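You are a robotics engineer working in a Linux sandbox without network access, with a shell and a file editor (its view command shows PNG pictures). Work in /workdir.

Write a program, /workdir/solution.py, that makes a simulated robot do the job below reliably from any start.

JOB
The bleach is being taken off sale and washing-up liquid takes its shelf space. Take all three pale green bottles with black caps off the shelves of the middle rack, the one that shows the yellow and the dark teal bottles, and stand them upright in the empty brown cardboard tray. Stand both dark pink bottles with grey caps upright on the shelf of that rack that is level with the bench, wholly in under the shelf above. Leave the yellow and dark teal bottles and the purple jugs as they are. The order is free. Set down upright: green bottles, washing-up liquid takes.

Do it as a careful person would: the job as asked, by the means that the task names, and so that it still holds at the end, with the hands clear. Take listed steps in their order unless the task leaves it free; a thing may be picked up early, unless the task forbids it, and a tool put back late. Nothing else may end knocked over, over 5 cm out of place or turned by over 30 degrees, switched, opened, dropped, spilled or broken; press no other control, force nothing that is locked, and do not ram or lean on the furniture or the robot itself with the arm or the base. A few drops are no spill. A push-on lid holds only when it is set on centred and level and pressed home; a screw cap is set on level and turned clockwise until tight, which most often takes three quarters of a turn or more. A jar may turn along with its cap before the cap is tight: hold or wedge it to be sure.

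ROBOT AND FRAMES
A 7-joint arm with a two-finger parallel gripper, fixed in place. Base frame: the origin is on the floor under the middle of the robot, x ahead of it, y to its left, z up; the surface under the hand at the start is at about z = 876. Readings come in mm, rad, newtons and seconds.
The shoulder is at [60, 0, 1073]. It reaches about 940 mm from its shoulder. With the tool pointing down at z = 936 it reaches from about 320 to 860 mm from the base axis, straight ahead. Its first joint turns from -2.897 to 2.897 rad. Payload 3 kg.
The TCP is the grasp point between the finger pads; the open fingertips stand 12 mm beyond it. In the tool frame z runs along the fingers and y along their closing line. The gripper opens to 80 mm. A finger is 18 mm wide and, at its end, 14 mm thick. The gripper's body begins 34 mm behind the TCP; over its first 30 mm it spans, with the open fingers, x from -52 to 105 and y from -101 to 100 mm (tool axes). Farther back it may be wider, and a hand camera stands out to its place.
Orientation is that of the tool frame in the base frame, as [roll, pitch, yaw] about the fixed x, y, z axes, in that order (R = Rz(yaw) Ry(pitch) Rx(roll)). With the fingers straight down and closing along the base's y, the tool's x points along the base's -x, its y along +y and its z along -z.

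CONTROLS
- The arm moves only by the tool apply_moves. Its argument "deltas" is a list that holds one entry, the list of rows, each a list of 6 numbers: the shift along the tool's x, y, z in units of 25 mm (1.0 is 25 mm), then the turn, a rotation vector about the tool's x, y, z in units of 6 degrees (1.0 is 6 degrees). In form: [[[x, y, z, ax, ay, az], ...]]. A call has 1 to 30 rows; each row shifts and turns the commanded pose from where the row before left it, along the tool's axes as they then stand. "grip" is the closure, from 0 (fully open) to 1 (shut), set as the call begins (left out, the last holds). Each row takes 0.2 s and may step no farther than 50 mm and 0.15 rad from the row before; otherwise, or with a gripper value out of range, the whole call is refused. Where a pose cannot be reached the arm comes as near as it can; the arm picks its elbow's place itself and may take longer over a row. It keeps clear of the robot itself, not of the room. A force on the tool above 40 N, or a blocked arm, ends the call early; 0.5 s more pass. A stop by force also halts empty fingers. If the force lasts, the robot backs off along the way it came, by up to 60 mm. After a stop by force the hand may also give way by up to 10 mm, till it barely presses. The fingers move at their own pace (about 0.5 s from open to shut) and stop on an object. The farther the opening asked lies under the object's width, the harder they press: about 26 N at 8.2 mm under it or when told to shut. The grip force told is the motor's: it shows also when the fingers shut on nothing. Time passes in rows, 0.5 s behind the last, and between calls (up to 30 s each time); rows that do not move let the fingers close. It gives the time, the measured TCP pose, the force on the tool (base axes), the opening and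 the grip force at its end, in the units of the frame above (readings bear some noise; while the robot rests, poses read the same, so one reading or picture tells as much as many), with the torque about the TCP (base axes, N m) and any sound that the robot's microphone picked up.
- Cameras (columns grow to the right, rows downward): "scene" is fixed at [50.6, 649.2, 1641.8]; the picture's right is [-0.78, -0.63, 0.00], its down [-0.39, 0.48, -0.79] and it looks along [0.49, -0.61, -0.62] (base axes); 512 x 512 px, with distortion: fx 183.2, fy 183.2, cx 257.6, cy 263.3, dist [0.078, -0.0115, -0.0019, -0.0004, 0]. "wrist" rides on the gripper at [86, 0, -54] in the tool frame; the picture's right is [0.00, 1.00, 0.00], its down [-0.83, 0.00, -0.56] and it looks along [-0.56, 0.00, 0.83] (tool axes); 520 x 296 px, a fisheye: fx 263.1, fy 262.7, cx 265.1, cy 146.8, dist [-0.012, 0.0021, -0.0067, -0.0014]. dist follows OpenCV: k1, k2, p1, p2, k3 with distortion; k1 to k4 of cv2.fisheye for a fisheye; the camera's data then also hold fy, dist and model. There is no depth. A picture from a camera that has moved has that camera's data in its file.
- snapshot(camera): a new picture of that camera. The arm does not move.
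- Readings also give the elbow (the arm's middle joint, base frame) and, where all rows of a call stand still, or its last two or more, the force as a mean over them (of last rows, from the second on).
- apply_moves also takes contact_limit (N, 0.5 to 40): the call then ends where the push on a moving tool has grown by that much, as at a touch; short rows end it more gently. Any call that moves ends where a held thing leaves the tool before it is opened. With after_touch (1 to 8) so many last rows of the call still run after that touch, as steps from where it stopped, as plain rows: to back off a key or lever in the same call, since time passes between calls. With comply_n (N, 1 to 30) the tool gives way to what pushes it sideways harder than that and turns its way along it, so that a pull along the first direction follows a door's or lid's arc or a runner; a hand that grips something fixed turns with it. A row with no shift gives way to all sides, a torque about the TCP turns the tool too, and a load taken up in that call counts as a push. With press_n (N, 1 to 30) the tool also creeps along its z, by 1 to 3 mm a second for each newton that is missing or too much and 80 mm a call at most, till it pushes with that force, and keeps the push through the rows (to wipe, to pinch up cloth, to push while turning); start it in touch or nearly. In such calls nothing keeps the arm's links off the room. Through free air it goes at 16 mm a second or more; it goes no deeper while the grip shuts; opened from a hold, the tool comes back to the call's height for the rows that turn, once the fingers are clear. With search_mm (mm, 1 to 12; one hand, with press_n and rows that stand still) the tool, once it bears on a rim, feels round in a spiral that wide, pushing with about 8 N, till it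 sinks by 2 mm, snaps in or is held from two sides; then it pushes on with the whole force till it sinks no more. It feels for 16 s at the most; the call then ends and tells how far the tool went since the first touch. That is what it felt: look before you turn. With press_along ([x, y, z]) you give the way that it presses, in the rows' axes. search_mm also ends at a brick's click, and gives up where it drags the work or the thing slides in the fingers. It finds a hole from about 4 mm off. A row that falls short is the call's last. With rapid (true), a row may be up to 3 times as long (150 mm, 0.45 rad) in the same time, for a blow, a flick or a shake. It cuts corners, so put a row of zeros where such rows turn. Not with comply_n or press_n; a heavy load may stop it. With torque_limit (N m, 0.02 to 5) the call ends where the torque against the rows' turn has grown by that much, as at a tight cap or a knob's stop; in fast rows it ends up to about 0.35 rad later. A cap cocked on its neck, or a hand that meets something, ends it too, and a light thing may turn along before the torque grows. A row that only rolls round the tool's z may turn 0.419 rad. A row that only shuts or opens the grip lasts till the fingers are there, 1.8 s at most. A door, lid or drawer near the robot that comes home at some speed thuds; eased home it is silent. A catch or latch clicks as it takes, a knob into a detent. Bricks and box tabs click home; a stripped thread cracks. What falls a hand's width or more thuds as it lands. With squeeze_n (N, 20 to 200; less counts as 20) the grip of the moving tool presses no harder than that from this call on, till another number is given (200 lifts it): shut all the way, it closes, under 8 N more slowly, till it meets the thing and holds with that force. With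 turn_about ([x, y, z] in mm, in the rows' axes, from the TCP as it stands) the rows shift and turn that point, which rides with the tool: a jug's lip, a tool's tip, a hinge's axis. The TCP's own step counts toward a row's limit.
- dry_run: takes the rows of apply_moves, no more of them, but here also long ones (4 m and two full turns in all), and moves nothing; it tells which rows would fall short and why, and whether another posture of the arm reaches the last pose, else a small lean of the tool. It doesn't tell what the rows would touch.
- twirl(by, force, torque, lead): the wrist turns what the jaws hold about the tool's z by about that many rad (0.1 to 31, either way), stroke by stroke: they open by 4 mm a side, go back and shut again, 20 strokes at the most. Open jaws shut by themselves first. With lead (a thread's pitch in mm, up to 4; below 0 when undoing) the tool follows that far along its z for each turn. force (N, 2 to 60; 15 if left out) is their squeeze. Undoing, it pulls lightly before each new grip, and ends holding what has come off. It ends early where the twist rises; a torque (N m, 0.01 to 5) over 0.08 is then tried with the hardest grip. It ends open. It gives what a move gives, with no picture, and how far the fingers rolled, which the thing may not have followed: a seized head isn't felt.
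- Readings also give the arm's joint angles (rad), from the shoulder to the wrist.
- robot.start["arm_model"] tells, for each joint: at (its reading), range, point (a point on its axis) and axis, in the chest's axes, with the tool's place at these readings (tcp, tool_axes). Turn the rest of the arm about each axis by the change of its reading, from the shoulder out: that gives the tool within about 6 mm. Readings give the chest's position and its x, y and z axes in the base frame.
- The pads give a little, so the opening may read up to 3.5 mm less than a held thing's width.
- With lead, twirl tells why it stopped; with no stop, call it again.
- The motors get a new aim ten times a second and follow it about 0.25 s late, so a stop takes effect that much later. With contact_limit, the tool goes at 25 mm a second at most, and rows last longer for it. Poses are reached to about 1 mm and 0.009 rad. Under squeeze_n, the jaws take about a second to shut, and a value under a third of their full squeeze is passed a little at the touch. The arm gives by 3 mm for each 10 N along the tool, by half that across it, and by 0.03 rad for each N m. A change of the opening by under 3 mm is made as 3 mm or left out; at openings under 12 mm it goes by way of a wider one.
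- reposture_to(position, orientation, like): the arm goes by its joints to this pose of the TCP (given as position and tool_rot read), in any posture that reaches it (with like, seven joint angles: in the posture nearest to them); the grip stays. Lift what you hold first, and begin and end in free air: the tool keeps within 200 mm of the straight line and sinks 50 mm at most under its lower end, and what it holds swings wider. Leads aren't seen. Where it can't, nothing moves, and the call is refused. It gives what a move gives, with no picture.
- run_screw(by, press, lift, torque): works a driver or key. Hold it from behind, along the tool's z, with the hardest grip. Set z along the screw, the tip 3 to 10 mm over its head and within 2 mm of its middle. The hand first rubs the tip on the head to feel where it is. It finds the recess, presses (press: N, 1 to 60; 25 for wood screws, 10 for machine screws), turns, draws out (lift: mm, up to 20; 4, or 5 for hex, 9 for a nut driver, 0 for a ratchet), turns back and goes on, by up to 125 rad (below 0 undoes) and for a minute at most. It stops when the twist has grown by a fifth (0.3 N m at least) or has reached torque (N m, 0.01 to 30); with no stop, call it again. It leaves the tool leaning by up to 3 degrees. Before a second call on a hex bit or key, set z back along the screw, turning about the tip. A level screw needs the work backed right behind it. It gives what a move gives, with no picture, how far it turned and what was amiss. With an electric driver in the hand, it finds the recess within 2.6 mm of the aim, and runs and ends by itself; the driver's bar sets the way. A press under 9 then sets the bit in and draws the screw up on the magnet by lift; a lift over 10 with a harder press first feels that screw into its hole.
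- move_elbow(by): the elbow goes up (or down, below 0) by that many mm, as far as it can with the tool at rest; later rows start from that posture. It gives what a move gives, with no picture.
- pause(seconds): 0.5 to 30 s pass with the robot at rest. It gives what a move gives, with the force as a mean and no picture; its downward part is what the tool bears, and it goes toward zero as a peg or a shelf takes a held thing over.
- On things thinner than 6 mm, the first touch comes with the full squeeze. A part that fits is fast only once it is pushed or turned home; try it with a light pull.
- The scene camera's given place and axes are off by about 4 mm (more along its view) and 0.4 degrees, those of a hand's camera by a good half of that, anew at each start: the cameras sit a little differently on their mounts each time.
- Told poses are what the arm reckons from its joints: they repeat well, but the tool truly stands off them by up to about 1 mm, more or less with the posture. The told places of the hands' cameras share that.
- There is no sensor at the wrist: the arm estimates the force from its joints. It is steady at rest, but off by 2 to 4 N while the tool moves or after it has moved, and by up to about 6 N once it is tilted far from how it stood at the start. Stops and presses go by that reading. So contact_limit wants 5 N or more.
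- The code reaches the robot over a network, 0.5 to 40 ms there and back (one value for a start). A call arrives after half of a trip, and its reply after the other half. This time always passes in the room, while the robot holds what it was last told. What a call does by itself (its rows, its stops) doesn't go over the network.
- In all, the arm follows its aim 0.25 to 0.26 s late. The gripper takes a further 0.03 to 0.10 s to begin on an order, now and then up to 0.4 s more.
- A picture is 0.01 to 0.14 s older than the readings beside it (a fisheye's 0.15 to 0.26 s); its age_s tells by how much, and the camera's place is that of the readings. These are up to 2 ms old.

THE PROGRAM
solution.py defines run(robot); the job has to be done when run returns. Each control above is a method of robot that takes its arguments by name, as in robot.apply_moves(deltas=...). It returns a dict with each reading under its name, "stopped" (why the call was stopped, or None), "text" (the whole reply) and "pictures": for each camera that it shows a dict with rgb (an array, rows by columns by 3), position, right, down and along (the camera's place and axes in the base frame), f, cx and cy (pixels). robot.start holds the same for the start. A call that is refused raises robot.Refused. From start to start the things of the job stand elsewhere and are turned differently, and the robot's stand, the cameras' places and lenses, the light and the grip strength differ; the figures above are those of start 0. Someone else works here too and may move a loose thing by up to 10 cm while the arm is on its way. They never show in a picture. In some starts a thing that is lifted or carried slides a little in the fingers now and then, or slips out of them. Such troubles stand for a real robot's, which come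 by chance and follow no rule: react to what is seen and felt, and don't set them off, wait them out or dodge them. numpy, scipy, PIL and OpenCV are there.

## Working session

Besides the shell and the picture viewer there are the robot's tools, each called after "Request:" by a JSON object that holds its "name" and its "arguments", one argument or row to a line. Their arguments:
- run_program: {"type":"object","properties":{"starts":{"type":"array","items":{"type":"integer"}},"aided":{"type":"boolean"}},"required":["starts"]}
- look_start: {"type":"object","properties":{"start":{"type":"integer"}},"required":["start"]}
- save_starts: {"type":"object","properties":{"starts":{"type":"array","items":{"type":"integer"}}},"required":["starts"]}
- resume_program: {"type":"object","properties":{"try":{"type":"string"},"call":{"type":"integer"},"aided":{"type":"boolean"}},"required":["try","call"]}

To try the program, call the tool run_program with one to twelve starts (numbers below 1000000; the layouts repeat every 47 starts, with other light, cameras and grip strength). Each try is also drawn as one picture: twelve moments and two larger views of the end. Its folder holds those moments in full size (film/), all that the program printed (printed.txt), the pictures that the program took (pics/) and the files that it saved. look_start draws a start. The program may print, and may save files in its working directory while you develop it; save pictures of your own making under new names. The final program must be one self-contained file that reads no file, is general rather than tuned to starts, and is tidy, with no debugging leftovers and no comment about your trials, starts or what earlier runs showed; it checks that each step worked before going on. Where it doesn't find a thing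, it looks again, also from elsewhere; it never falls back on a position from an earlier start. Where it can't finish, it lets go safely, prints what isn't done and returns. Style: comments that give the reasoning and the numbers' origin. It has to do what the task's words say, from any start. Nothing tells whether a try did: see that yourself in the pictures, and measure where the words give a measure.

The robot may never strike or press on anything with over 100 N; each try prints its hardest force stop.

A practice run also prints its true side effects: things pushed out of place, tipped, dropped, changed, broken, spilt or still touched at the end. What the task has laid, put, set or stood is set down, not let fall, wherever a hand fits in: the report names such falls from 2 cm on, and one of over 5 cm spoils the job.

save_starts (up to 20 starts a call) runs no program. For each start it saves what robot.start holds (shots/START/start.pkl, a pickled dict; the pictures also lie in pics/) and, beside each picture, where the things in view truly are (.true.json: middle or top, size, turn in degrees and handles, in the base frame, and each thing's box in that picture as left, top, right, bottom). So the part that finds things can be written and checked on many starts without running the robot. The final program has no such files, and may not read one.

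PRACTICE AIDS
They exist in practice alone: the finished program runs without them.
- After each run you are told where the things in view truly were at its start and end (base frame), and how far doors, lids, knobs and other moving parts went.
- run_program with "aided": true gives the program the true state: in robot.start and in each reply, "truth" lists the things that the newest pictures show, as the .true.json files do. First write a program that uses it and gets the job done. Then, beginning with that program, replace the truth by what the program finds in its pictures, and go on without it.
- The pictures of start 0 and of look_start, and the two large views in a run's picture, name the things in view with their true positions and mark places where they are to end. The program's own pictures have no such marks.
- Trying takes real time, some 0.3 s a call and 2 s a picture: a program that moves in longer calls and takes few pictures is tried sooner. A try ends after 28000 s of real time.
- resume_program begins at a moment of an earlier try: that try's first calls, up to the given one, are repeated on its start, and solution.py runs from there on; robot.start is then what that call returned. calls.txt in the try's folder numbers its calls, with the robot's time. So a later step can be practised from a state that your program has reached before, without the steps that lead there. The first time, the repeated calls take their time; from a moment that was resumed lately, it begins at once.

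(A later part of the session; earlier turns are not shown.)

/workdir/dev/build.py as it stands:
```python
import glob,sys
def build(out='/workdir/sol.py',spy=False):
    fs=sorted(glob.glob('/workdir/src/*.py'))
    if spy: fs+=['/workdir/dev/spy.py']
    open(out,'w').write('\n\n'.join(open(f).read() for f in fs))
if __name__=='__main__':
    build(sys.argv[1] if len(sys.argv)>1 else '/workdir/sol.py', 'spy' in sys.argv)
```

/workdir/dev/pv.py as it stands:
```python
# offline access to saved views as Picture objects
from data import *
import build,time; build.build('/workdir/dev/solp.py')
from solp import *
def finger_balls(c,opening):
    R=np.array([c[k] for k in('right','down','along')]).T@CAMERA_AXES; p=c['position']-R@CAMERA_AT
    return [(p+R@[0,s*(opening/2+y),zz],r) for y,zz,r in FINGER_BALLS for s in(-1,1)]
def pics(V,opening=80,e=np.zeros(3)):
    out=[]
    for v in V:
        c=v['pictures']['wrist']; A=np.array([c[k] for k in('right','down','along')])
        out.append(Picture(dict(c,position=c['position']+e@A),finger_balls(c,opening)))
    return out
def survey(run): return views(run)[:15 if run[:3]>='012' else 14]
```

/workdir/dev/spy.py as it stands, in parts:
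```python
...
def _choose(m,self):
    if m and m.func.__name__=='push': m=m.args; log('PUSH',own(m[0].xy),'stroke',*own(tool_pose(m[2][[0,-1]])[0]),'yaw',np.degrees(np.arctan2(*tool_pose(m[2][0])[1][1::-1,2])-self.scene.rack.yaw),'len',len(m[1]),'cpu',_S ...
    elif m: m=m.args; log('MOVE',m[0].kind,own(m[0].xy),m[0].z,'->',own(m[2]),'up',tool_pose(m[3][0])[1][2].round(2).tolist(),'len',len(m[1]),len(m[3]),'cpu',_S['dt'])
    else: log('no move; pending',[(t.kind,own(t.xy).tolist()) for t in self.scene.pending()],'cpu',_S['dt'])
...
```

Request:
{"name": "run_program", "arguments": {
  "starts": [66,30,36,62,68,59],
  "aided": true
}}

```text
start 66: the program crashed; ended at 118 s after 70 calls; force stops 0; side effects: none; picture: runs/025_start66/film.png
truly, at the start (base frame, mm): bleach bottle middle [687.0, 524.0, 976.0], turned -169.0 degrees; tray top [214.0, 437.0, 880.0], turned 59.0 degrees; bleach bottle middle [566.0, 629.0, 976.0], turned -129.0 degrees; bleach bottle middle [667.0, 441.0, 1350.0], turned 114.0 degrees; washing-up liquid bottle middle [564.0, 136.0, 982.0], turned 115.0 degrees; centre rack third shelf top [561.0, 653.0, 876.0], turned -45.0 degrees; washing-up liquid bottle middle [122.0, 625.0, 982.0], turned -171.0 degrees; price card middle [273.0, 670.0, 1583.0], turned -45.0 degrees; bathroom cleaner cap middle [399.0, 635.0, 1475.0], turned -43.0 degrees; bathroom cleaner bottle middle [399.0, 635.0, 1363.0], turned -43.0 degrees
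truly, at the end (base frame, mm): bleach bottle middle [687.0, 524.0, 976.0], turned -169.0 degrees; tray top [214.0, 437.0, 880.0], turned 59.0 degrees; bleach bottle middle [566.0, 629.0, 976.0], turned -129.0 degrees; bleach bottle middle [667.0, 441.0, 1350.0], turned 114.0 degrees; washing-up liquid bottle middle [564.0, 136.0, 982.0], turned 115.0 degrees; washing-up liquid bottle middle [122.0, 625.0, 982.0], turned -171.0 degrees; price card middle [649.0, 293.0, 1583.0], turned -45.0 degrees; floor cleaner cap middle [711.0, 318.0, 1489.0], turned -53.0 degrees; floor cleaner jug middle [715.0, 314.0, 1371.0], turned -53.0 degrees; lavender washing powder box middle [709.0, 285.0, 1713.0], turned -45.0 degrees; bleach cap middle [667.0, 441.0, 1446.0], turned 114.0 degrees; lemon washing powder box middle [595.0, 397.0, 1713.0], turned -44.0 degrees; price card middle [722.0, 220.0, 1215.0], turned -45.0 degrees; lemon washing powder box middle [487.0, 507.0, 1713.0], turned -45.0 degrees; floor cleaner cap middle [859.0, 463.0, 1489.0], turned -49.0 degrees; washing-up liquid cap middle [564.0, 136.0, 1084.0], turned 115.0 degrees
truly, parts that move: spray bottle trigger turns from 0 (shut) to 20 (open) degrees: -0 at the start, -0 to -0 on the way, -0 at the end
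Traceback (most recent call last):
  File "solution.py", line 1652, in run
    job.work()
    ~~~~~~~~^^
  File "solution.py", line 1633, in work
    while self.eyes.sure and moves < 15 and (move := self.choose()):
                                                     ~~~~~~~~~~~^^
  File "solution.py", line 1678, in g
    if after: after(out,*a,**k)
              ~~~~~^^^^^^^^^^^^
  File "solution.py", line 1717, in _choose
    elif m: m=m.args; log('MOVE',m[0].kind,own(m[0].xy),m[0].z,'->',own(m[2]),'up',tool_pose(m[3][0])[1][2].round(2).tolist(),'len',len(m[1]),len(m[3]),'cpu',_S['dt'])
                                                                                             ~^^^
IndexError: tuple index out of range

start 30: the program crashed; ended at 103 s after 64 calls; force stops 0; side effects: none; picture: runs/025_start30/film.png
truly, at the start (base frame, mm): bleach bottle middle [390.0, -750.0, 976.0], turned 127.0 degrees; tray top [358.0, -20.0, 880.0], turned 52.0 degrees; bleach bottle middle [536.0, -535.0, 976.0], turned 53.0 degrees; bleach bottle middle [579.0, -469.0, 1350.0], turned -137.0 degrees; washing-up liquid bottle middle [190.0, -554.0, 982.0], turned -152.0 degrees; centre rack third shelf top [688.0, -385.0, 876.0], turned -135.0 degrees; washing-up liquid bottle middle [610.0, 57.0, 982.0], turned 3.0 degrees; bathroom cleaner cap middle [670.0, -222.0, 1475.0], turned -133.0 degrees; bathroom cleaner bottle middle [670.0, -222.0, 1363.0], turned -133.0 degrees; price card middle [705.0, -96.0, 1583.0], turned -135.0 degrees; lemon washing powder box middle [542.0, -310.0, 1713.0], turned -135.0 degrees; lemon washing powder box middle [650.0, -200.0, 1713.0], turned -135.0 degrees; price card middle [328.0, -473.0, 1583.0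], turned -135.0 degrees; toilet cleaner cap middle [775.0, -104.0, 1444.0], turned -138.0 degrees
truly, at the end (base frame, mm): bleach bottle middle [390.0, -750.0, 976.0], turned 127.0 degrees; tray top [358.0, -20.0, 880.0], turned 52.0 degrees; bleach bottle middle [536.0, -535.0, 976.0], turned 53.0 degrees; bleach bottle middle [579.0, -469.0, 1350.0], turned -137.0 degrees; washing-up liquid bottle middle [190.0, -554.0, 982.0], turned -152.0 degrees; centre rack third shelf top [688.0, -385.0, 876.0], turned -135.0 degrees; washing-up liquid bottle middle [610.0, 57.0, 982.0], turned 3.0 degrees; price card middle [328.0, -473.0, 1583.0], turned -135.0 degrees; floor cleaner cap middle [354.0, -535.0, 1489.0], turned -143.0 degrees; floor cleaner jug middle [349.0, -538.0, 1371.0], turned -143.0 degrees; lavender washing powder box middle [320.0, -532.0, 1713.0], turned -135.0 degrees; lemon washing powder box middle [432.0, -418.0, 1713.0], turned -134.0 degrees; price card middle [256.0, -545.0, 1215.0], turned -135.0 degrees; bleach cap middle [579.0, -469.0, 1446.0], turned -137.0 degrees; lemon washing powder box middle [542.0, -310.0, 1713.0], turned -135.0 degrees; floor cleaner cap middle [499.0, -682.0, 1489.0], turned -139.0 degrees
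truly, parts that move: spray bottle trigger turns from 0 (shut) to 20 (open) degrees: -0 at the start, -0 to -0 on the way, -0 at the end
Traceback (most recent call last):
  File "solution.py", line 1652, in run
    job.work()
    ~~~~~~~~^^
  File "solution.py", line 1633, in work
    while self.eyes.sure and moves < 15 and (move := self.choose()):
                                                     ~~~~~~~~~~~^^
  File "solution.py", line 1678, in g
    if after: after(out,*a,**k)
              ~~~~~^^^^^^^^^^^^
  File "solution.py", line 1717, in _choose
    elif m: m=m.args; log('MOVE',m[0].kind,own(m[0].xy),m[0].z,'->',own(m[2]),'up',tool_pose(m[3][0])[1][2].round(2).tolist(),'len',len(m[1]),len(m[3]),'cpu',_S['dt'])
                                                                                             ~^^^
IndexError: tuple index out of range

start 36: the program crashed; ended at 126 s after 79 calls; force stops 0; side effects: none; picture: runs/025_start36/film.png
truly, at the start (base frame, mm): bleach bottle middle [638.0, -658.0, 976.0], turned -40.0 degrees; tray top [463.0, -36.0, 880.0], turned 65.0 degrees; bleach bottle middle [653.0, -507.0, 976.0], turned 157.0 degrees; bleach bottle middle [747.0, -385.0, 1350.0], turned -86.0 degrees; washing-up liquid bottle middle [126.0, -455.0, 982.0], turned -94.0 degrees; centre rack third shelf top [759.0, -385.0, 876.0], turned -135.0 degrees; washing-up liquid bottle middle [812.0, 176.0, 982.0], turned -49.0 degrees; price card middle [399.0, -473.0, 1583.0], turned -135.0 degrees; floor cleaner cap middle [424.0, -535.0, 1489.0], turned -143.0 degrees; floor cleaner jug middle [420.0, -538.0, 1371.0], turned -143.0 degrees; price card middle [327.0, -545.0, 1215.0], turned -135.0 degrees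; lavender washing powder box middle [391.0, -532.0, 1713.0], turned -135.0 degrees; lemon washing powder box middle [503.0, -418.0, 1713.0], turned -134.0 degrees; washing-up liquid cap middle [126.0, -455.0, 1084.0], turned -94.0 degrees
truly, at the end (base frame, mm): bleach bottle middle [638.0, -658.0, 976.0], turned -40.0 degrees; tray top [463.0, -36.0, 880.0], turned 65.0 degrees; bleach bottle middle [653.0, -507.0, 976.0], turned 157.0 degrees; bleach bottle middle [747.0, -385.0, 1350.0], turned -86.0 degrees; washing-up liquid bottle middle [126.0, -455.0, 982.0], turned -94.0 degrees; centre rack third shelf top [759.0, -385.0, 876.0], turned -135.0 degrees; washing-up liquid bottle middle [812.0, 176.0, 982.0], turned -49.0 degrees; price card middle [399.0, -473.0, 1583.0], turned -135.0 degrees; floor cleaner cap middle [424.0, -535.0, 1489.0], turned -143.0 degrees; floor cleaner jug middle [420.0, -538.0, 1371.0], turned -143.0 degrees; lavender washing powder box middle [391.0, -532.0, 1713.0], turned -135.0 degrees; lemon washing powder box middle [503.0, -418.0, 1713.0], turned -134.0 degrees; price card middle [327.0, -545.0, 1215.0], turned -135.0 degrees; lemon washing powder box middle [613.0, -310.0, 1713.0], turned -135.0 degrees; floor cleaner cap middle [569.0, -682.0, 1489.0], turned -139.0 degrees; floor cleaner jug middle [565.0, -686.0, 1371.0], turned -139.0 degrees
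truly, parts that move: spray bottle trigger turns from 0 (shut) to 20 (open) degrees: -0 at the start, -0 to -0 on the way, -0 at the end
Traceback (most recent call last):
  File "solution.py", line 1652, in run
    job.work()
    ~~~~~~~~^^
  File "solution.py", line 1633, in work
    while self.eyes.sure and moves < 15 and (move := self.choose()):
                                                     ~~~~~~~~~~~^^
  File "solution.py", line 1678, in g
    if after: after(out,*a,**k)
              ~~~~~^^^^^^^^^^^^
  File "solution.py", line 1717, in _choose
    elif m: m=m.args; log('MOVE',m[0].kind,own(m[0].xy),m[0].z,'->',own(m[2]),'up',tool_pose(m[3][0])[1][2].round(2).tolist(),'len',len(m[1]),len(m[3]),'cpu',_S['dt'])
                                                                                             ~^^^
IndexError: tuple index out of range

start 62: the program ran to its end; ended at 628 s after 373 calls; force stops 0; side effects: none; picture: runs/025_start62/film.png
truly, at the start (base frame, mm): bleach bottle middle [742.0, 531.0, 976.0], turned 161.0 degrees; tray top [432.0, 135.0, 880.0], turned 130.0 degrees; bleach bottle middle [600.0, 632.0, 976.0], turned 72.0 degrees; bleach bottle middle [621.0, 402.0, 1350.0], turned 54.0 degrees; washing-up liquid bottle middle [759.0, 50.0, 982.0], turned -33.0 degrees; centre rack third shelf top [597.0, 618.0, 876.0], turned -45.0 degrees; washing-up liquid bottle middle [47.0, 525.0, 982.0], turned 137.0 degrees; price card middle [308.0, 635.0, 1583.0], turned -45.0 degrees; washing-up liquid cap middle [47.0, 525.0, 1084.0], turned 137.0 degrees
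truly, at the end (base frame, mm): bleach bottle middle [466.0, 162.0, 980.0], turned 96.0 degrees; tray top [432.0, 135.0, 880.0], turned 130.0 degrees; bleach bottle middle [457.0, 29.0, 980.0], turned 100.0 degrees; bleach bottle middle [411.0, 235.0, 980.0], turned 0.0 degrees; washing-up liquid bottle middle [735.0, 337.0, 982.0], turned 8.0 degrees; centre rack third shelf top [597.0, 618.0, 876.0], turned -45.0 degrees; washing-up liquid bottle middle [490.0, 576.0, 982.0], turned 57.0 degrees; price card middle [685.0, 258.0, 1583.0], turned -45.0 degrees; floor cleaner cap middle [747.0, 283.0, 1489.0], turned -53.0 degrees; floor cleaner jug middle [750.0, 279.0, 1371.0], turned -53.0 degrees; lavender washing powder box middle [744.0, 250.0, 1713.0], turned -45.0 degrees; lemon washing powder box middle [630.0, 362.0, 1713.0], turned -44.0 degrees; price card middle [757.0, 185.0, 1215.0], turned -45.0 degrees; lemon washing powder box middle [522.0, 472.0, 1713.0], turned -45.0 degrees; floor cleaner cap middle [894.0, 428.0, 1489.0], turned -49.0 degrees; floor cleaner jug middle [898.0, 424.0, 1371.0], turned -49.0 degrees
truly, parts that move: spray bottle trigger turns from 0 (shut) to 20 (open) degrees: -0 at the start, -0 to -0 on the way, -0 at the end
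Done: all five bottles are seen in their places.

start 68: the program ran to its end; ended at 808 s after 516 calls; force stops 0; side effects: none; picture: runs/025_start68/film.png
truly, at the start (base frame, mm): bleach bottle middle [766.0, 74.0, 976.0], turned -54.0 degrees; tray top [325.0, 435.0, 880.0], turned 61.0 degrees; bleach bottle middle [781.0, 481.0, 976.0], turned 37.0 degrees; bleach bottle middle [820.0, 393.0, 1350.0], turned -100.0 degrees; washing-up liquid bottle middle [463.0, 58.0, 982.0], turned -61.0 degrees; centre rack third shelf top [759.0, 414.0, 876.0], turned -90.0 degrees; washing-up liquid bottle middle [288.0, 868.0, 982.0], turned 62.0 degrees; price card middle [566.0, 98.0, 1583.0], turned -90.0 degrees; floor cleaner cap middle [628.0, 72.0, 1489.0], turned -98.0 degrees; floor cleaner jug middle [627.0, 66.0, 1371.0], turned -98.0 degrees; price card middle [566.0, -5.0, 1215.0], turned -90.0 degrees; lavender washing powder box middle [603.0, 50.0, 1713.0], turned -91.0 degrees; washing-up liquid cap middle [463.0, 58.0, 1084.0], turned -61.0 degrees; lemon washing powder box middle [601.0, 210.0, 1713.0], turned -89.0 degrees
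truly, at the end (base frame, mm): bleach bottle middle [330.0, 545.0, 980.0], turned -91.0 degrees; bleach bottle middle [409.0, 497.0, 980.0], turned -25.0 degrees; bleach bottle middle [281.0, 460.0, 980.0], turned 6.0 degrees; washing-up liquid bottle middle [653.0, -7.0, 983.0], turned -24.0 degrees; centre rack third shelf top [759.0, 414.0, 876.0], turned -90.0 degrees; washing-up liquid bottle middle [647.0, 410.0, 983.0], turned -9.0 degrees; price card middle [566.0, 98.0, 1583.0], turned -90.0 degrees; floor cleaner cap middle [628.0, 72.0, 1489.0], turned -98.0 degrees; floor cleaner jug middle [627.0, 66.0, 1371.0], turned -98.0 degrees; lavender washing powder box middle [603.0, 50.0, 1713.0], turned -91.0 degrees; lemon washing powder box middle [601.0, 210.0, 1713.0], turned -89.0 degrees; price card middle [566.0, -5.0, 1215.0], turned -90.0 degrees; lemon washing powder box middle [603.0, 364.0, 1713.0], turned -90.0 degrees; floor cleaner cap middle [835.0, 70.0, 1489.0], turned -94.0 degrees; floor cleaner jug middle [835.0, 64.0, 1371.0], turned -94.0 degrees; floor cleaner cap middle [846.0, 276.0, 1489.0], turned -94.0 degrees
truly, parts that move: spray bottle trigger turns from 0 (shut) to 20 (open) degrees: -0 at the start, -0 to -0 on the way, -0 at the end
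Looking again: a bottle slipped out of the fingers.
Looking again: something seems to have been moved.
Done: all five bottles are seen in their places.

start 59: the program ran to its end; ended at 796 s after 421 calls; force stops 0; side effects: none; picture: runs/025_start59/film.png
truly, at the start (base frame, mm): bleach bottle middle [793.0, -39.0, 976.0], turned 116.0 degrees; tray top [389.0, 222.0, 880.0], turned 34.0 degrees; bleach bottle middle [846.0, 155.0, 976.0], turned -12.0 degrees; bleach bottle middle [720.0, 285.0, 1350.0], turned 121.0 degrees; washing-up liquid bottle middle [280.0, -241.0, 982.0], turned 141.0 degrees; centre rack third shelf top [759.0, 214.0, 876.0], turned -90.0 degrees; washing-up liquid bottle middle [260.0, 543.0, 982.0], turned -22.0 degrees; price card middle [566.0, 431.0, 1583.0], turned -90.0 degrees; bathroom cleaner cap middle [631.0, 316.0, 1475.0], turned -88.0 degrees; bathroom cleaner bottle middle [631.0, 316.0, 1363.0], turned -88.0 degrees
truly, at the end (base frame, mm): bleach bottle middle [793.0, -39.0, 976.0], turned 116.0 degrees; tray top [389.0, 222.0, 880.0], turned 34.0 degrees; bleach bottle middle [499.0, 241.0, 980.0], turned -56.0 degrees; bleach bottle middle [282.0, 205.0, 980.0], turned 155.0 degrees; washing-up liquid bottle middle [651.0, 267.0, 982.0], turned -149.0 degrees; centre rack third shelf top [759.0, 214.0, 876.0], turned -90.0 degrees; washing-up liquid bottle middle [651.0, -85.0, 983.0], turned -153.0 degrees; price card middle [566.0, -102.0, 1583.0], turned -90.0 degrees; floor cleaner cap middle [628.0, -128.0, 1489.0], turned -98.0 degrees; floor cleaner jug middle [627.0, -134.0, 1371.0], turned -98.0 degrees; lavender washing powder box middle [603.0, -150.0,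 1713.0], turned -91.0 degrees; lemon washing powder box middle [601.0, 10.0, 1713.0], turned -89.0 degrees; price card middle [566.0, -205.0, 1215.0], turned -90.0 degrees; lemon washing powder box middle [603.0, 164.0, 1713.0], turned -90.0 degrees; floor cleaner cap middle [835.0, -130.0, 1489.0], turned -94.0 degrees; floor cleaner jug middle [835.0, -136.0, 1371.0], turned -94.0 degrees
truly, parts that move: spray bottle trigger turns from 0 (shut) to 20 (open) degrees: -0 at the start, -0 to -0 on the way, -0 at the end
Looking again: a bottle slipped out of the fingers.
Not done: a green bottle is not in its place.
```

```bash
cd /workdir && sed -i "s/if m and m.func.__name__=='push':/if m and len(m.args)==3:/" dev/spy.py && python3 dev/build.py solution.py spy; for r in 62 68 59; do echo == $r; grep -v 'stock' runs/025_start$r/log.txt | cut -c1-210; done
```

```text
== 62
 118.8      pink [-101. -513.] err 6.9; pink [-267.  322.] err 6.0; green [200.   8.] err 5.2; green [ 233. -163.] err 1.4; green [  53. -169.]U err 4.3; tray [-270. -225.] err 4.5;
 135.8 MOVE green [200.   8.] 876.0 -> [-326. -317.] up [-0.98, 0.0, -0.17] len 197 122 cpu 14.1
 238.6    put green [-327. -317.] tcp above nominal 0.2 
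 243.2 MOVE green [ 233. -163.] 876.0 -> [-223. -230.] up [-0.98, 0.0, -0.17] len 286 111 cpu 10.5
 332.8    SLID [ 0.  1. -3.] tilt 0 w 29.4 at [-101. -230.] 1149.1
 348.8    put green [-222. -230.] tcp above nominal 2.1 
 353.2 MOVE green [  53. -169.] 1250.0 -> [-213. -133.] up [-0.87, 0.0, -0.48] len 165 82 cpu 2.0
 413.6    put green [-213. -134.] tcp above nominal 1.5 
 418.1 MOVE pink [-101. -513.] 876.0 -> [  85. -300.] up [-1.0, -0.0, -0.07] len 131 28 cpu 4.3
 469.5    put pink [  85. -299.] tcp above nominal -1.0 
 474.1 MOVE pink [-267.  322.] 876.0 -> [85. 50.] up [-1.0, 0.0, -0.07] len 66 36 cpu 3.4
 527.6    put pink [85. 50.] tcp above nominal 0.3 
 532.1 no move; pending [] cpu 0.0
 594.9 RAISED follow Strayed the arm cannot keep to its path at [-132.  342.] 1188.2 F [ 0.5  0.7 -0.9]
 615.4      pink [82. 46.] err 5.9; pink [  87. -297.] err 4.8; green [-209. -141.] err 1.1; green [-326. -321.] err 3.7; green [-222. -233.] err 2.1; tray [-270. -226.] err 4.5;
 627.7 no move; pending [] cpu 0.0
 627.7 PRINT Done: all five bottles are seen in their places.
== 68
  86.4      pink [-105. -357.] err 1.8; pink [-283.  456.] err 6.4; green [216.  65.] err 2.3; green [ 201. -342.] err 2.0; green [252. -22.]U err 1.7; tray [-241.   18.] err 0.6;
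 104.5 MOVE green [216.  65.] 876.0 -> [-154.   82.] up [-0.98, 0.0, -0.17] len 147 84 cpu 3.8
 145.0 stopped stopped in row 13: the held thing left the tool; the commanded pose is now the measured one F [1.1 1.6 2.5] z 1100.0
 145.0    width 0.0 F [1.1 1.6 2.5] at [197.  38.] 1100.0
 145.0    SLID [  6.   8. -25.] tilt 0 w 0.0 at [197.  38.] 1100.0
 145.0 RAISED follow Slipped a bottle slipped out of the fingers at [197.  38.] 1100.0 F [1.1 1.6 2.5]
 147.3 PRINT Looking again: a bottle slipped out of the fingers.
 230.5      pink [-103. -359.] err 2.1; pink [-284.  455.] err 8.2; green [202.  46.] err 3.5; green [ 203. -342.] err 2.7; green [252. -22.]U err 3.5; tray [-242.   17.] err 2.0;
 242.8 MOVE green [202.  46.] 876.0 -> [-155.   80.] up [-0.98, 0.0, -0.17] len 120 48 cpu 4.2
 302.1    put green [-155.   81.] tcp above nominal -0.1 
 306.6 MOVE green [ 203. -342.] 876.0 -> [-238.  125.] up [-0.96, 0.0, -0.28] len 248 114 cpu 3.0
 394.3    put green [-237.  125.] tcp above nominal 0.5 
 398.8 MOVE green [252. -22.] 1250.0 -> [-283.   39.] up [-0.98, 0.0, -0.17] len 197 130 cpu 6.4
 474.5    put green [-283.   39.] tcp above nominal -0.7 
 479.0 MOVE pink [-284.  455.] 876.0 -> [85.  0.] up [-0.93, 0.0, -0.37] len 113 54 cpu 3.4
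 498.1 DOUBT wrist 93  tcp [-238.  432.] 1140.8 about [-284.  455.] now [('pink', [-273.0, 552.0], 'err 102.0')]
 506.1 RAISED reach Trouble something seems to have been moved at [-283.   39.] 1078.2 F [3.2 1.5 0.5]
 506.1 PRINT Looking again: something seems to have been moved.
 582.6      pink [-103. -359.] err 1.7; pink [-285.  455.] err 9.0; green [-157.   82.] err 3.0; green [-288.   49.] err 8.1; tray [-242.   16.] err 1.8; green [-233.  140.] err 13.6;
 595.9 MOVE pink [-285.  455.] 876.0 -> [85.  0.] up [-0.93, 0.0, -0.37] len 94 60 cpu 3.1
 655.3    put pink [86. -0.] tcp above nominal 0.1 
 659.8 MOVE pink [-103. -359.] 876.0 -> [  85. -425.] up [-1.0, 0.0, -0.07] len 83 29 cpu 2.9
 706.4    put pink [  85. -425.] tcp above nominal 0.7 
 710.9 no move; pending [] cpu 0.0
 796.3      pink [77. -5.] err 5.7; pink [  85. -422.] err 4.5; green [-158.   82.] err 3.7; green [-287.   47.] err 6.3; tray [-243.   16.] err 2.7; green [-235.  139.] err 12.7;
 808.2 no move; pending [] cpu 0.0
 808.2 PRINT Done: all five bottles are seen in their places.
== 59
  83.9      pink [-287. -458.] err 1.4; pink [-309.  326.] err 1.0; green [281. -61.] err 1.9; green [ 229. -255.] err 2.4; green [154.  69.]U err 0.8; tray [-178.    5.] err 0.5;
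 100.6 MOVE green [281. -61.] 876.0 -> [-71.  22.] up [-0.98, -0.0, -0.17] len 148 58 cpu 13.0
 147.7 stopped stopped in row 6: the held thing left the tool; the commanded pose is now the measured one F [-0.7 -1.7 -1.3] z 1100.2
 147.7    width 0.0 F [-0.7 -1.7 -1.3] at [258. -46.] 1100.2
 147.7    SLID [ 16. -10. -25.] tilt 2 w 0.0 at [258. -46.] 1100.2
 147.7 RAISED follow Slipped a bottle slipped out of the fingers at [258. -46.] 1100.2 F [-0.7 -1.7 -1.3]
 150.1 DOUBT wrist 29  tcp [257. -45.] 1100.0 about [258. -46.] now [('green', [276.0, -54.0], 'err 0.7')]
 150.1 PRINT Looking again: a bottle slipped out of the fingers.
 234.7      pink [-287. -457.] err 1.3; pink [-308.  326.] err 1.1; green [276. -55.] err 1.4; green [ 227. -255.] err 1.3; green [154.  70.]U err 1.1; tray [-178.    5.] err 1.2;
 246.3 MOVE green [276. -55.] 876.0 -> [-71.  22.] up [-0.98, -0.0, -0.17] len 139 62 cpu 4.4
 310.1    put green [-71.  21.] tcp above nominal 1.1 
 314.6 MOVE green [154.  70.] 1250.0 -> [-284.  -12.] up [-0.98, 0.0, -0.17] len 147 114 cpu 21.9
 388.7 RAISED follow Strayed the arm cannot keep to its path at [-138.   21.] 1458.8 F [-1.5 -1.2 -5.8]
 388.7 way_to 1 [-284.  -12.] cpu 0.3
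 406.2    put green [-284.  -12.] tcp above nominal 0.0 
 410.9 MOVE pink [-308.  326.] 876.0 -> [  85. -300.] up [-1.0, 0.0, -0.07] len 83 170 cpu 26.1
 514.6    put pink [  85. -300.] tcp above nominal -0.7 
 519.0 MOVE pink [-287. -457.] 876.0 -> [85. 50.] up [-0.93, 0.0, -0.37] len 244 98 cpu 26.3
 653.7    put pink [85. 50.] tcp above nominal 0.7 
 658.2 no move; pending [('green', [227.0, -255.0])] cpu 72.4
 784.9      pink [83. 50.] err 1.4; pink [  82. -303.] err 3.2; green [-67.  24.] err 0.8; green [-287.  -11.] err 1.3; green [ 224. -256.] err 2.6; tray [-179.    4.] err 1.9;
 796.1 no move; pending [('green', [224.0, -256.0])] cpu 70.9
 796.1 PRINT Not done: a green bottle is not in its place.
```

Request:
{"name": "run_program", "arguments": {
  "starts": [66,30,36],
  "aided": true
}}

```text
start 66: the program ran to its end; ended at 793 s after 464 calls; force stops 0; side effects: none; picture: runs/026_start66/film.png
truly, at the start (base frame, mm): bleach bottle middle [687.0, 524.0, 976.0], turned -169.0 degrees; tray top [214.0, 437.0, 880.0], turned 59.0 degrees; bleach bottle middle [566.0, 629.0, 976.0], turned -129.0 degrees; bleach bottle middle [667.0, 441.0, 1350.0], turned 114.0 degrees; washing-up liquid bottle middle [564.0, 136.0, 982.0], turned 115.0 degrees; centre rack third shelf top [561.0, 653.0, 876.0], turned -45.0 degrees; washing-up liquid bottle middle [122.0, 625.0, 982.0], turned -171.0 degrees; price card middle [273.0, 670.0, 1583.0], turned -45.0 degrees; bathroom cleaner cap middle [399.0, 635.0, 1475.0], turned -43.0 degrees; bathroom cleaner bottle middle [399.0, 635.0, 1363.0], turned -43.0 degrees
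truly, at the end (base frame, mm): bleach bottle middle [253.0, 408.0, 980.0], turned -17.0 degrees; tray top [214.0, 437.0, 880.0], turned 59.0 degrees; bleach bottle middle [223.0, 537.0, 980.0], turned -15.0 degrees; bleach bottle middle [172.0, 462.0, 980.0], turned 148.0 degrees; washing-up liquid bottle middle [702.0, 367.0, 982.0], turned 62.0 degrees; centre rack third shelf top [561.0, 653.0, 876.0], turned -45.0 degrees; washing-up liquid bottle middle [553.0, 646.0, 982.0], turned 176.0 degrees; price card middle [649.0, 293.0, 1583.0], turned -45.0 degrees; floor cleaner cap middle [711.0, 318.0, 1489.0], turned -53.0 degrees; floor cleaner jug middle [715.0, 314.0, 1371.0], turned -53.0 degrees; lavender washing powder box middle [709.0, 285.0, 1713.0], turned -45.0 degrees; lemon washing powder box middle [595.0, 397.0, 1713.0], turned -44.0 degrees; price card middle [722.0, 220.0, 1215.0], turned -45.0 degrees; lemon washing powder box middle [487.0, 507.0, 1713.0], turned -45.0 degrees; floor cleaner cap middle [859.0, 463.0, 1489.0], turned -49.0 degrees; floor cleaner jug middle [863.0, 459.0, 1371.0], turned -49.0 degrees
truly, parts that move: spray bottle trigger turns from 0 (shut) to 20 (open) degrees: -0 at the start, -0 to -0 on the way, -0 at the end
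Done: all five bottles are seen in their places.

start 30: the program ran to its end; ended at 786 s after 459 calls; force stops 0; side effects: none; picture: runs/026_start30/film.png
truly, at the start (base frame, mm): bleach bottle middle [390.0, -750.0, 976.0], turned 127.0 degrees; tray top [358.0, -20.0, 880.0], turned 52.0 degrees; bleach bottle middle [536.0, -535.0, 976.0], turned 53.0 degrees; bleach bottle middle [579.0, -469.0, 1350.0], turned -137.0 degrees; washing-up liquid bottle middle [190.0, -554.0, 982.0], turned -152.0 degrees; centre rack third shelf top [688.0, -385.0, 876.0], turned -135.0 degrees; washing-up liquid bottle middle [610.0, 57.0, 982.0], turned 3.0 degrees; bathroom cleaner cap middle [670.0, -222.0, 1475.0], turned -133.0 degrees; bathroom cleaner bottle middle [670.0, -222.0, 1363.0], turned -133.0 degrees; price card middle [705.0, -96.0, 1583.0], turned -135.0 degrees; lemon washing powder box middle [542.0, -310.0, 1713.0], turned -135.0 degrees; lemon washing powder box middle [650.0, -200.0, 1713.0], turned -135.0 degrees; price card middle [328.0, -473.0, 1583.0], turned -135.0 degrees; toilet cleaner cap middle [775.0, -104.0, 1444.0], turned -138.0 degrees
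truly, at the end (base frame, mm): bleach bottle middle [381.0, 85.0, 980.0], turned 58.0 degrees; bleach bottle middle [317.0, 6.0, 980.0], turned -64.0 degrees; bleach bottle middle [449.0, 30.0, 980.0], turned -8.0 degrees; washing-up liquid bottle middle [646.0, -273.0, 983.0], turned -111.0 degrees; centre rack third shelf top [688.0, -385.0, 876.0], turned -135.0 degrees; washing-up liquid bottle middle [396.0, -522.0, 982.0], turned -102.0 degrees; price card middle [328.0, -473.0, 1583.0], turned -135.0 degrees; floor cleaner cap middle [354.0, -535.0, 1489.0], turned -143.0 degrees; floor cleaner jug middle [349.0, -538.0, 1371.0], turned -143.0 degrees; lavender washing powder box middle [320.0, -532.0, 1713.0], turned -135.0 degrees; lemon washing powder box middle [432.0, -418.0, 1713.0], turned -134.0 degrees; price card middle [256.0, -545.0, 1215.0], turned -135.0 degrees; lemon washing powder box middle [542.0, -310.0, 1713.0], turned -135.0 degrees; floor cleaner cap middle [499.0, -682.0, 1489.0], turned -139.0 degrees; floor cleaner jug middle [494.0, -686.0, 1371.0], turned -139.0 degrees; floor cleaner cap middle [652.0, -544.0, 1489.0], turned -139.0 degrees
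truly, parts that move: spray bottle trigger turns from 0 (shut) to 20 (open) degrees: -0 at the start, -0 to -0 on the way, -0 at the end
Done: all five bottles are seen in their places.

start 36: the program ran to its end; ended at 946 s after 548 calls; force stops 0; side effects: none; picture: runs/026_start36/film.png
truly, at the start (base frame, mm): bleach bottle middle [638.0, -658.0, 976.0], turned -40.0 degrees; tray top [463.0, -36.0, 880.0], turned 65.0 degrees; bleach bottle middle [653.0, -507.0, 976.0], turned 157.0 degrees; bleach bottle middle [747.0, -385.0, 1350.0], turned -86.0 degrees; washing-up liquid bottle middle [126.0, -455.0, 982.0], turned -94.0 degrees; centre rack third shelf top [759.0, -385.0, 876.0], turned -135.0 degrees; washing-up liquid bottle middle [812.0, 176.0, 982.0], turned -49.0 degrees; price card middle [399.0, -473.0, 1583.0], turned -135.0 degrees; floor cleaner cap middle [424.0, -535.0, 1489.0], turned -143.0 degrees; floor cleaner jug middle [420.0, -538.0, 1371.0], turned -143.0 degrees; price card middle [327.0, -545.0, 1215.0], turned -135.0 degrees; lavender washing powder box middle [391.0, -532.0, 1713.0], turned -135.0 degrees; lemon washing powder box middle [503.0, -418.0, 1713.0], turned -134.0 degrees; washing-up liquid cap middle [126.0, -455.0, 1084.0], turned -94.0 degrees
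truly, at the end (base frame, mm): bleach bottle middle [458.0, 74.0, 980.0], turned 82.0 degrees; bleach bottle middle [552.0, 30.0, 980.0], turned -12.0 degrees; bleach bottle middle [378.0, -108.0, 980.0], turned -23.0 degrees; washing-up liquid bottle middle [471.0, -523.0, 982.0], turned -98.0 degrees; centre rack third shelf top [759.0, -385.0, 876.0], turned -135.0 degrees; washing-up liquid bottle middle [712.0, -273.0, 982.0], turned -130.0 degrees; price card middle [399.0, -473.0, 1583.0], turned -135.0 degrees; floor cleaner cap middle [424.0, -535.0, 1489.0], turned -143.0 degrees; floor cleaner jug middle [420.0, -538.0, 1371.0], turned -143.0 degrees; lavender washing powder box middle [391.0, -532.0, 1713.0], turned -135.0 degrees; lemon washing powder box middle [503.0, -418.0, 1713.0], turned -134.0 degrees; price card middle [327.0, -545.0, 1215.0], turned -135.0 degrees; lemon washing powder box middle [613.0, -310.0, 1713.0], turned -135.0 degrees; floor cleaner cap middle [569.0, -682.0, 1489.0], turned -139.0 degrees; floor cleaner jug middle [565.0, -686.0, 1371.0], turned -139.0 degrees; floor cleaner cap middle [723.0, -544.0, 1489.0], turned -139.0 degrees
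truly, parts that move: spray bottle trigger turns from 0 (shut) to 20 (open) degrees: -0 at the start, -0 to -0 on the way, -0 at the end
Done: all five bottles are seen in their places.
```

```bash
cd /workdir && for r in 66 30 36; do echo == $r; grep -v 'stock' runs/026_start$r/log.txt | cut -c1-190; done; cd dev; export OMP_NUM_THREADS=1; python3 moved.py '026*' '025_start68' | cut -c1-150; python3 show.py 025_start68:92,93
```

```text
== 66
  96.9      pink [-141.  291.] err 2.4; pink [-174. -368.] err 3.9; green [178. -21.] err 1.1; green [ 192. -181.] err 1.9; green [ 117. -226.]U err 1.1; tray [-209.   92.] err 3.1;
 111.9 PUSH [ 192. -181.] stroke [ 186. -245.] [ 203. -152.] yaw 64.0 len 160 cpu 13.5
 280.4      pink [-141.  290.] err 2.5; pink [-174. -368.] err 3.3; green [179. -21.] err 0.6; green [ 195. -105.] err 0.8; green [ 117. -226.]U err 0.8; tray [-209.   92.] err 2.6;
 291.7 MOVE green [179. -21.] 876.0 -> [-126.  160.] up [-1.0, -0.0, -0.07] len 141 127 cpu 7.1
 374.8    put green [-126.  160.] tcp above nominal 0.6 
 379.2 MOVE green [ 195. -105.] 876.0 -> [-198.   46.] up [-0.98, 0.0, -0.17] len 138 148 cpu 12.5
 490.0    put green [-199.   46.] tcp above nominal 1.6 
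 494.5 MOVE green [ 117. -226.] 1250.0 -> [-220.  138.] up [-0.96, 0.0, -0.28] len 77 97 cpu 7.2
 562.3    put green [-220.  138.] tcp above nominal -0.1 
 566.8 MOVE pink [-141.  290.] 876.0 -> [180.   0.] up [-1.0, -0.0, -0.07] len 50 103 cpu 5.0
 625.0    put pink [179.   1.] tcp above nominal -0.1 
 629.5 MOVE pink [-174. -368.] 876.0 -> [  85. -300.] up [-1.0, -0.0, -0.07] len 162 45 cpu 3.8
 699.5    put pink [  85. -300.] tcp above nominal 0.1 
 703.9 no move; pending [] cpu 0.0
 782.1      pink [  86. -302.] err 3.7; pink [176.   0.] err 5.4; green [-128.  159.] err 2.6; green [-199.   44.] err 0.4; green [-218.  143.] err 3.2; tray [-209.   92.] err 2.6;
 793.4 no move; pending [] cpu 0.0
 793.4 PRINT Done: all five bottles are seen in their places.
== 30
  84.5      pink [ -42. -472.] err 0.8; pink [-179.  257.] err 2.9; green [ 240. -471.] err 1.5; green [ 191. -213.] err 0.9; green [ 174. -137.]U err 0.6; tray [-300.   25.] err 0.6;
 100.0 PUSH [ 191. -213.] stroke [ 174. -151.] [ 191. -245.] yaw -96.0 len 137 cpu 19.2
 238.0      pink [ -41. -473.] err 0.6; pink [-180.  256.] err 3.4; green [ 240. -472.] err 1.7; green [ 205. -293.] err 0.3; green [ 173. -138.]U err 0.6; tray [-301.   23.] err 0.7;
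 249.8 MOVE green [ 240. -472.] 876.0 -> [-360.  113.] up [-0.98, 0.0, -0.17] len 164 126 cpu 4.2
 341.3    put green [-360.  112.] tcp above nominal -1.0 
 345.7 MOVE green [ 205. -293.] 876.0 -> [-347.   17.] up [-0.98, -0.0, -0.17] len 145 306 cpu 18.8
 489.5    put green [-346.   16.] tcp above nominal -1.1 
 494.2 MOVE green [ 173. -138.] 1250.0 -> [-267.  125.] up [-0.96, -0.0, -0.28] len 91 71 cpu 1.7
 520.2    width 27.7 F [ 5.1 -0.9 -0.1] at [ 165. -138.] 1464.2
 520.2    SLID [  2.   2. -14.] tilt 1 w 27.7 at [ 165. -138.] 1464.2
 552.8    put green [-267.  125.] tcp above nominal 15.8 
 557.4 MOVE pink [ -41. -473.] 876.0 -> [85. 50.] up [-0.93, -0.0, -0.37] len 119 73 cpu 3.7
 622.9    put pink [85. 49.] tcp above nominal -0.5 
 627.1 MOVE pink [-180.  256.] 876.0 -> [  85. -300.] up [-1.0, -0.0, -0.07] len 142 80 cpu 3.8
 697.7    put pink [  85. -300.] tcp above nominal 0.6 
 701.9 no move; pending [] cpu 0.0
 774.4      pink [81. 49.] err 1.9; pink [  80. -305.] err 1.9; green [-271.  125.] err 2.3; green [-359.  115.] err 1.8; green [-350.   13.] err 2.9; tray [-301.   23.] err 0.6;
 786.4 no move; pending [] cpu 0.0
 786.4 PRINT Done: all five bottles are seen in their places.
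== 36
 109.9      pink [-208. -496.] err 2.5; pink [-169.  435.] err 3.4; green [ 204. -161.] err 0.4; green [ 299. -279.] err 1.3; green [182.  -7.]U err 2.9; tray [-265.   37.] err 2.1;
 125.2 MOVE green [ 299. -279.] 876.0 -> [-187.  -37.] up [-0.98, -0.0, -0.17] len 182 254 cpu 32.5
 227.7 RAISED follow Strayed the arm cannot keep to its path at [ 259. -399.] 1091.3 F [ 0.   0.2 -6.2]
 227.7 way_to 1 [-187.  -37.] cpu 2.8
 291.0 DOUBT scene 30 held tcp [-217.   29.] 1158.2 about [ 204. -161.] now []
 291.0 way_to 0 None cpu 0.0
 291.0 way_to 6 [-343.  111.] cpu 0.2
 303.2    put green [-343.  111.] tcp above nominal -0.2 UNSURE
 381.1      pink [-207. -498.] err 2.6; pink [-169.  435.] err 3.8; green [-346.  113.] err 2.7; green [ 203. -162.] err 2.1; green [183.  -9.]U err 2.3; tray [-265.   35.] err 3.0;
 393.1 PUSH [ 203. -162.] stroke [ 181. -220.] [ 205. -155.] yaw 70.0 len 204 cpu 18.8
 559.6      pink [-208. -496.] err 2.3; pink [-169.  436.] err 4.3; green [ 225. -111.] err 0.3; green [-346.  114.] err 2.9; green [183.  -8.]U err 1.6; tray [-264.   36.] err 2.9;
 571.4 MOVE green [ 225. -111.] 876.0 -> [-254.  143.] up [-0.98, 0.0, -0.17] len 130 213 cpu 10.6
 669.9    put green [-254.  142.] tcp above nominal 0.4 
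 674.3 MOVE green [183.  -8.] 1250.0 -> [-274.  -72.] up [-0.98, -0.0, -0.17] len 79 84 cpu 1.8
 727.5    put green [-273.  -72.] tcp above nominal 0.0 
 731.9 MOVE pink [-169.  436.] 876.0 -> [85. 50.] up [-1.0, -0.0, -0.07] len 91 78 cpu 4.1
 791.2    put pink [85. 49.] tcp above nominal -0.4 
 795.6 MOVE pink [-208. -496.] 876.0 -> [  85. -300.] up [-1.0, 0.0, -0.07] len 120 47 cpu 3.3
 848.9    put pink [  85. -300.] tcp above nominal 0.1 
 853.3 no move; pending [] cpu 0.0
 935.3      pink [78. 45.] err 2.9; pink [  84. -301.] err 3.7; green [-275.  -73.] err 3.2; green [-247.  151.] err 3.8; green [-347.  114.] err 4.2; tray [-266.   37.] err 3.3;
 946.4 no move; pending [] cpu 0.0
 946.4 PRINT Done: all five bottles are seen in their places.
026_start30
   122
   027 bleach bottle [ 536. -535.  976.]->[ 492. -601.  976.] tcp [ 135. -283. 1360.]
026_start36
   137
   056 bleach bottle [ 653. -507.  976.]->[ 703. -486.  976.] tcp [ 136. -282. 1360.]
026_start66
   121
   027 bleach bottle [687. 524. 976.]->[637. 582. 976.] tcp [ 137. -283. 1360.]
025_start68
   145
   029 bleach bottle [781. 481. 976.]->[770. 462. 976.] tcp [ 764.  454. 1100.]
```

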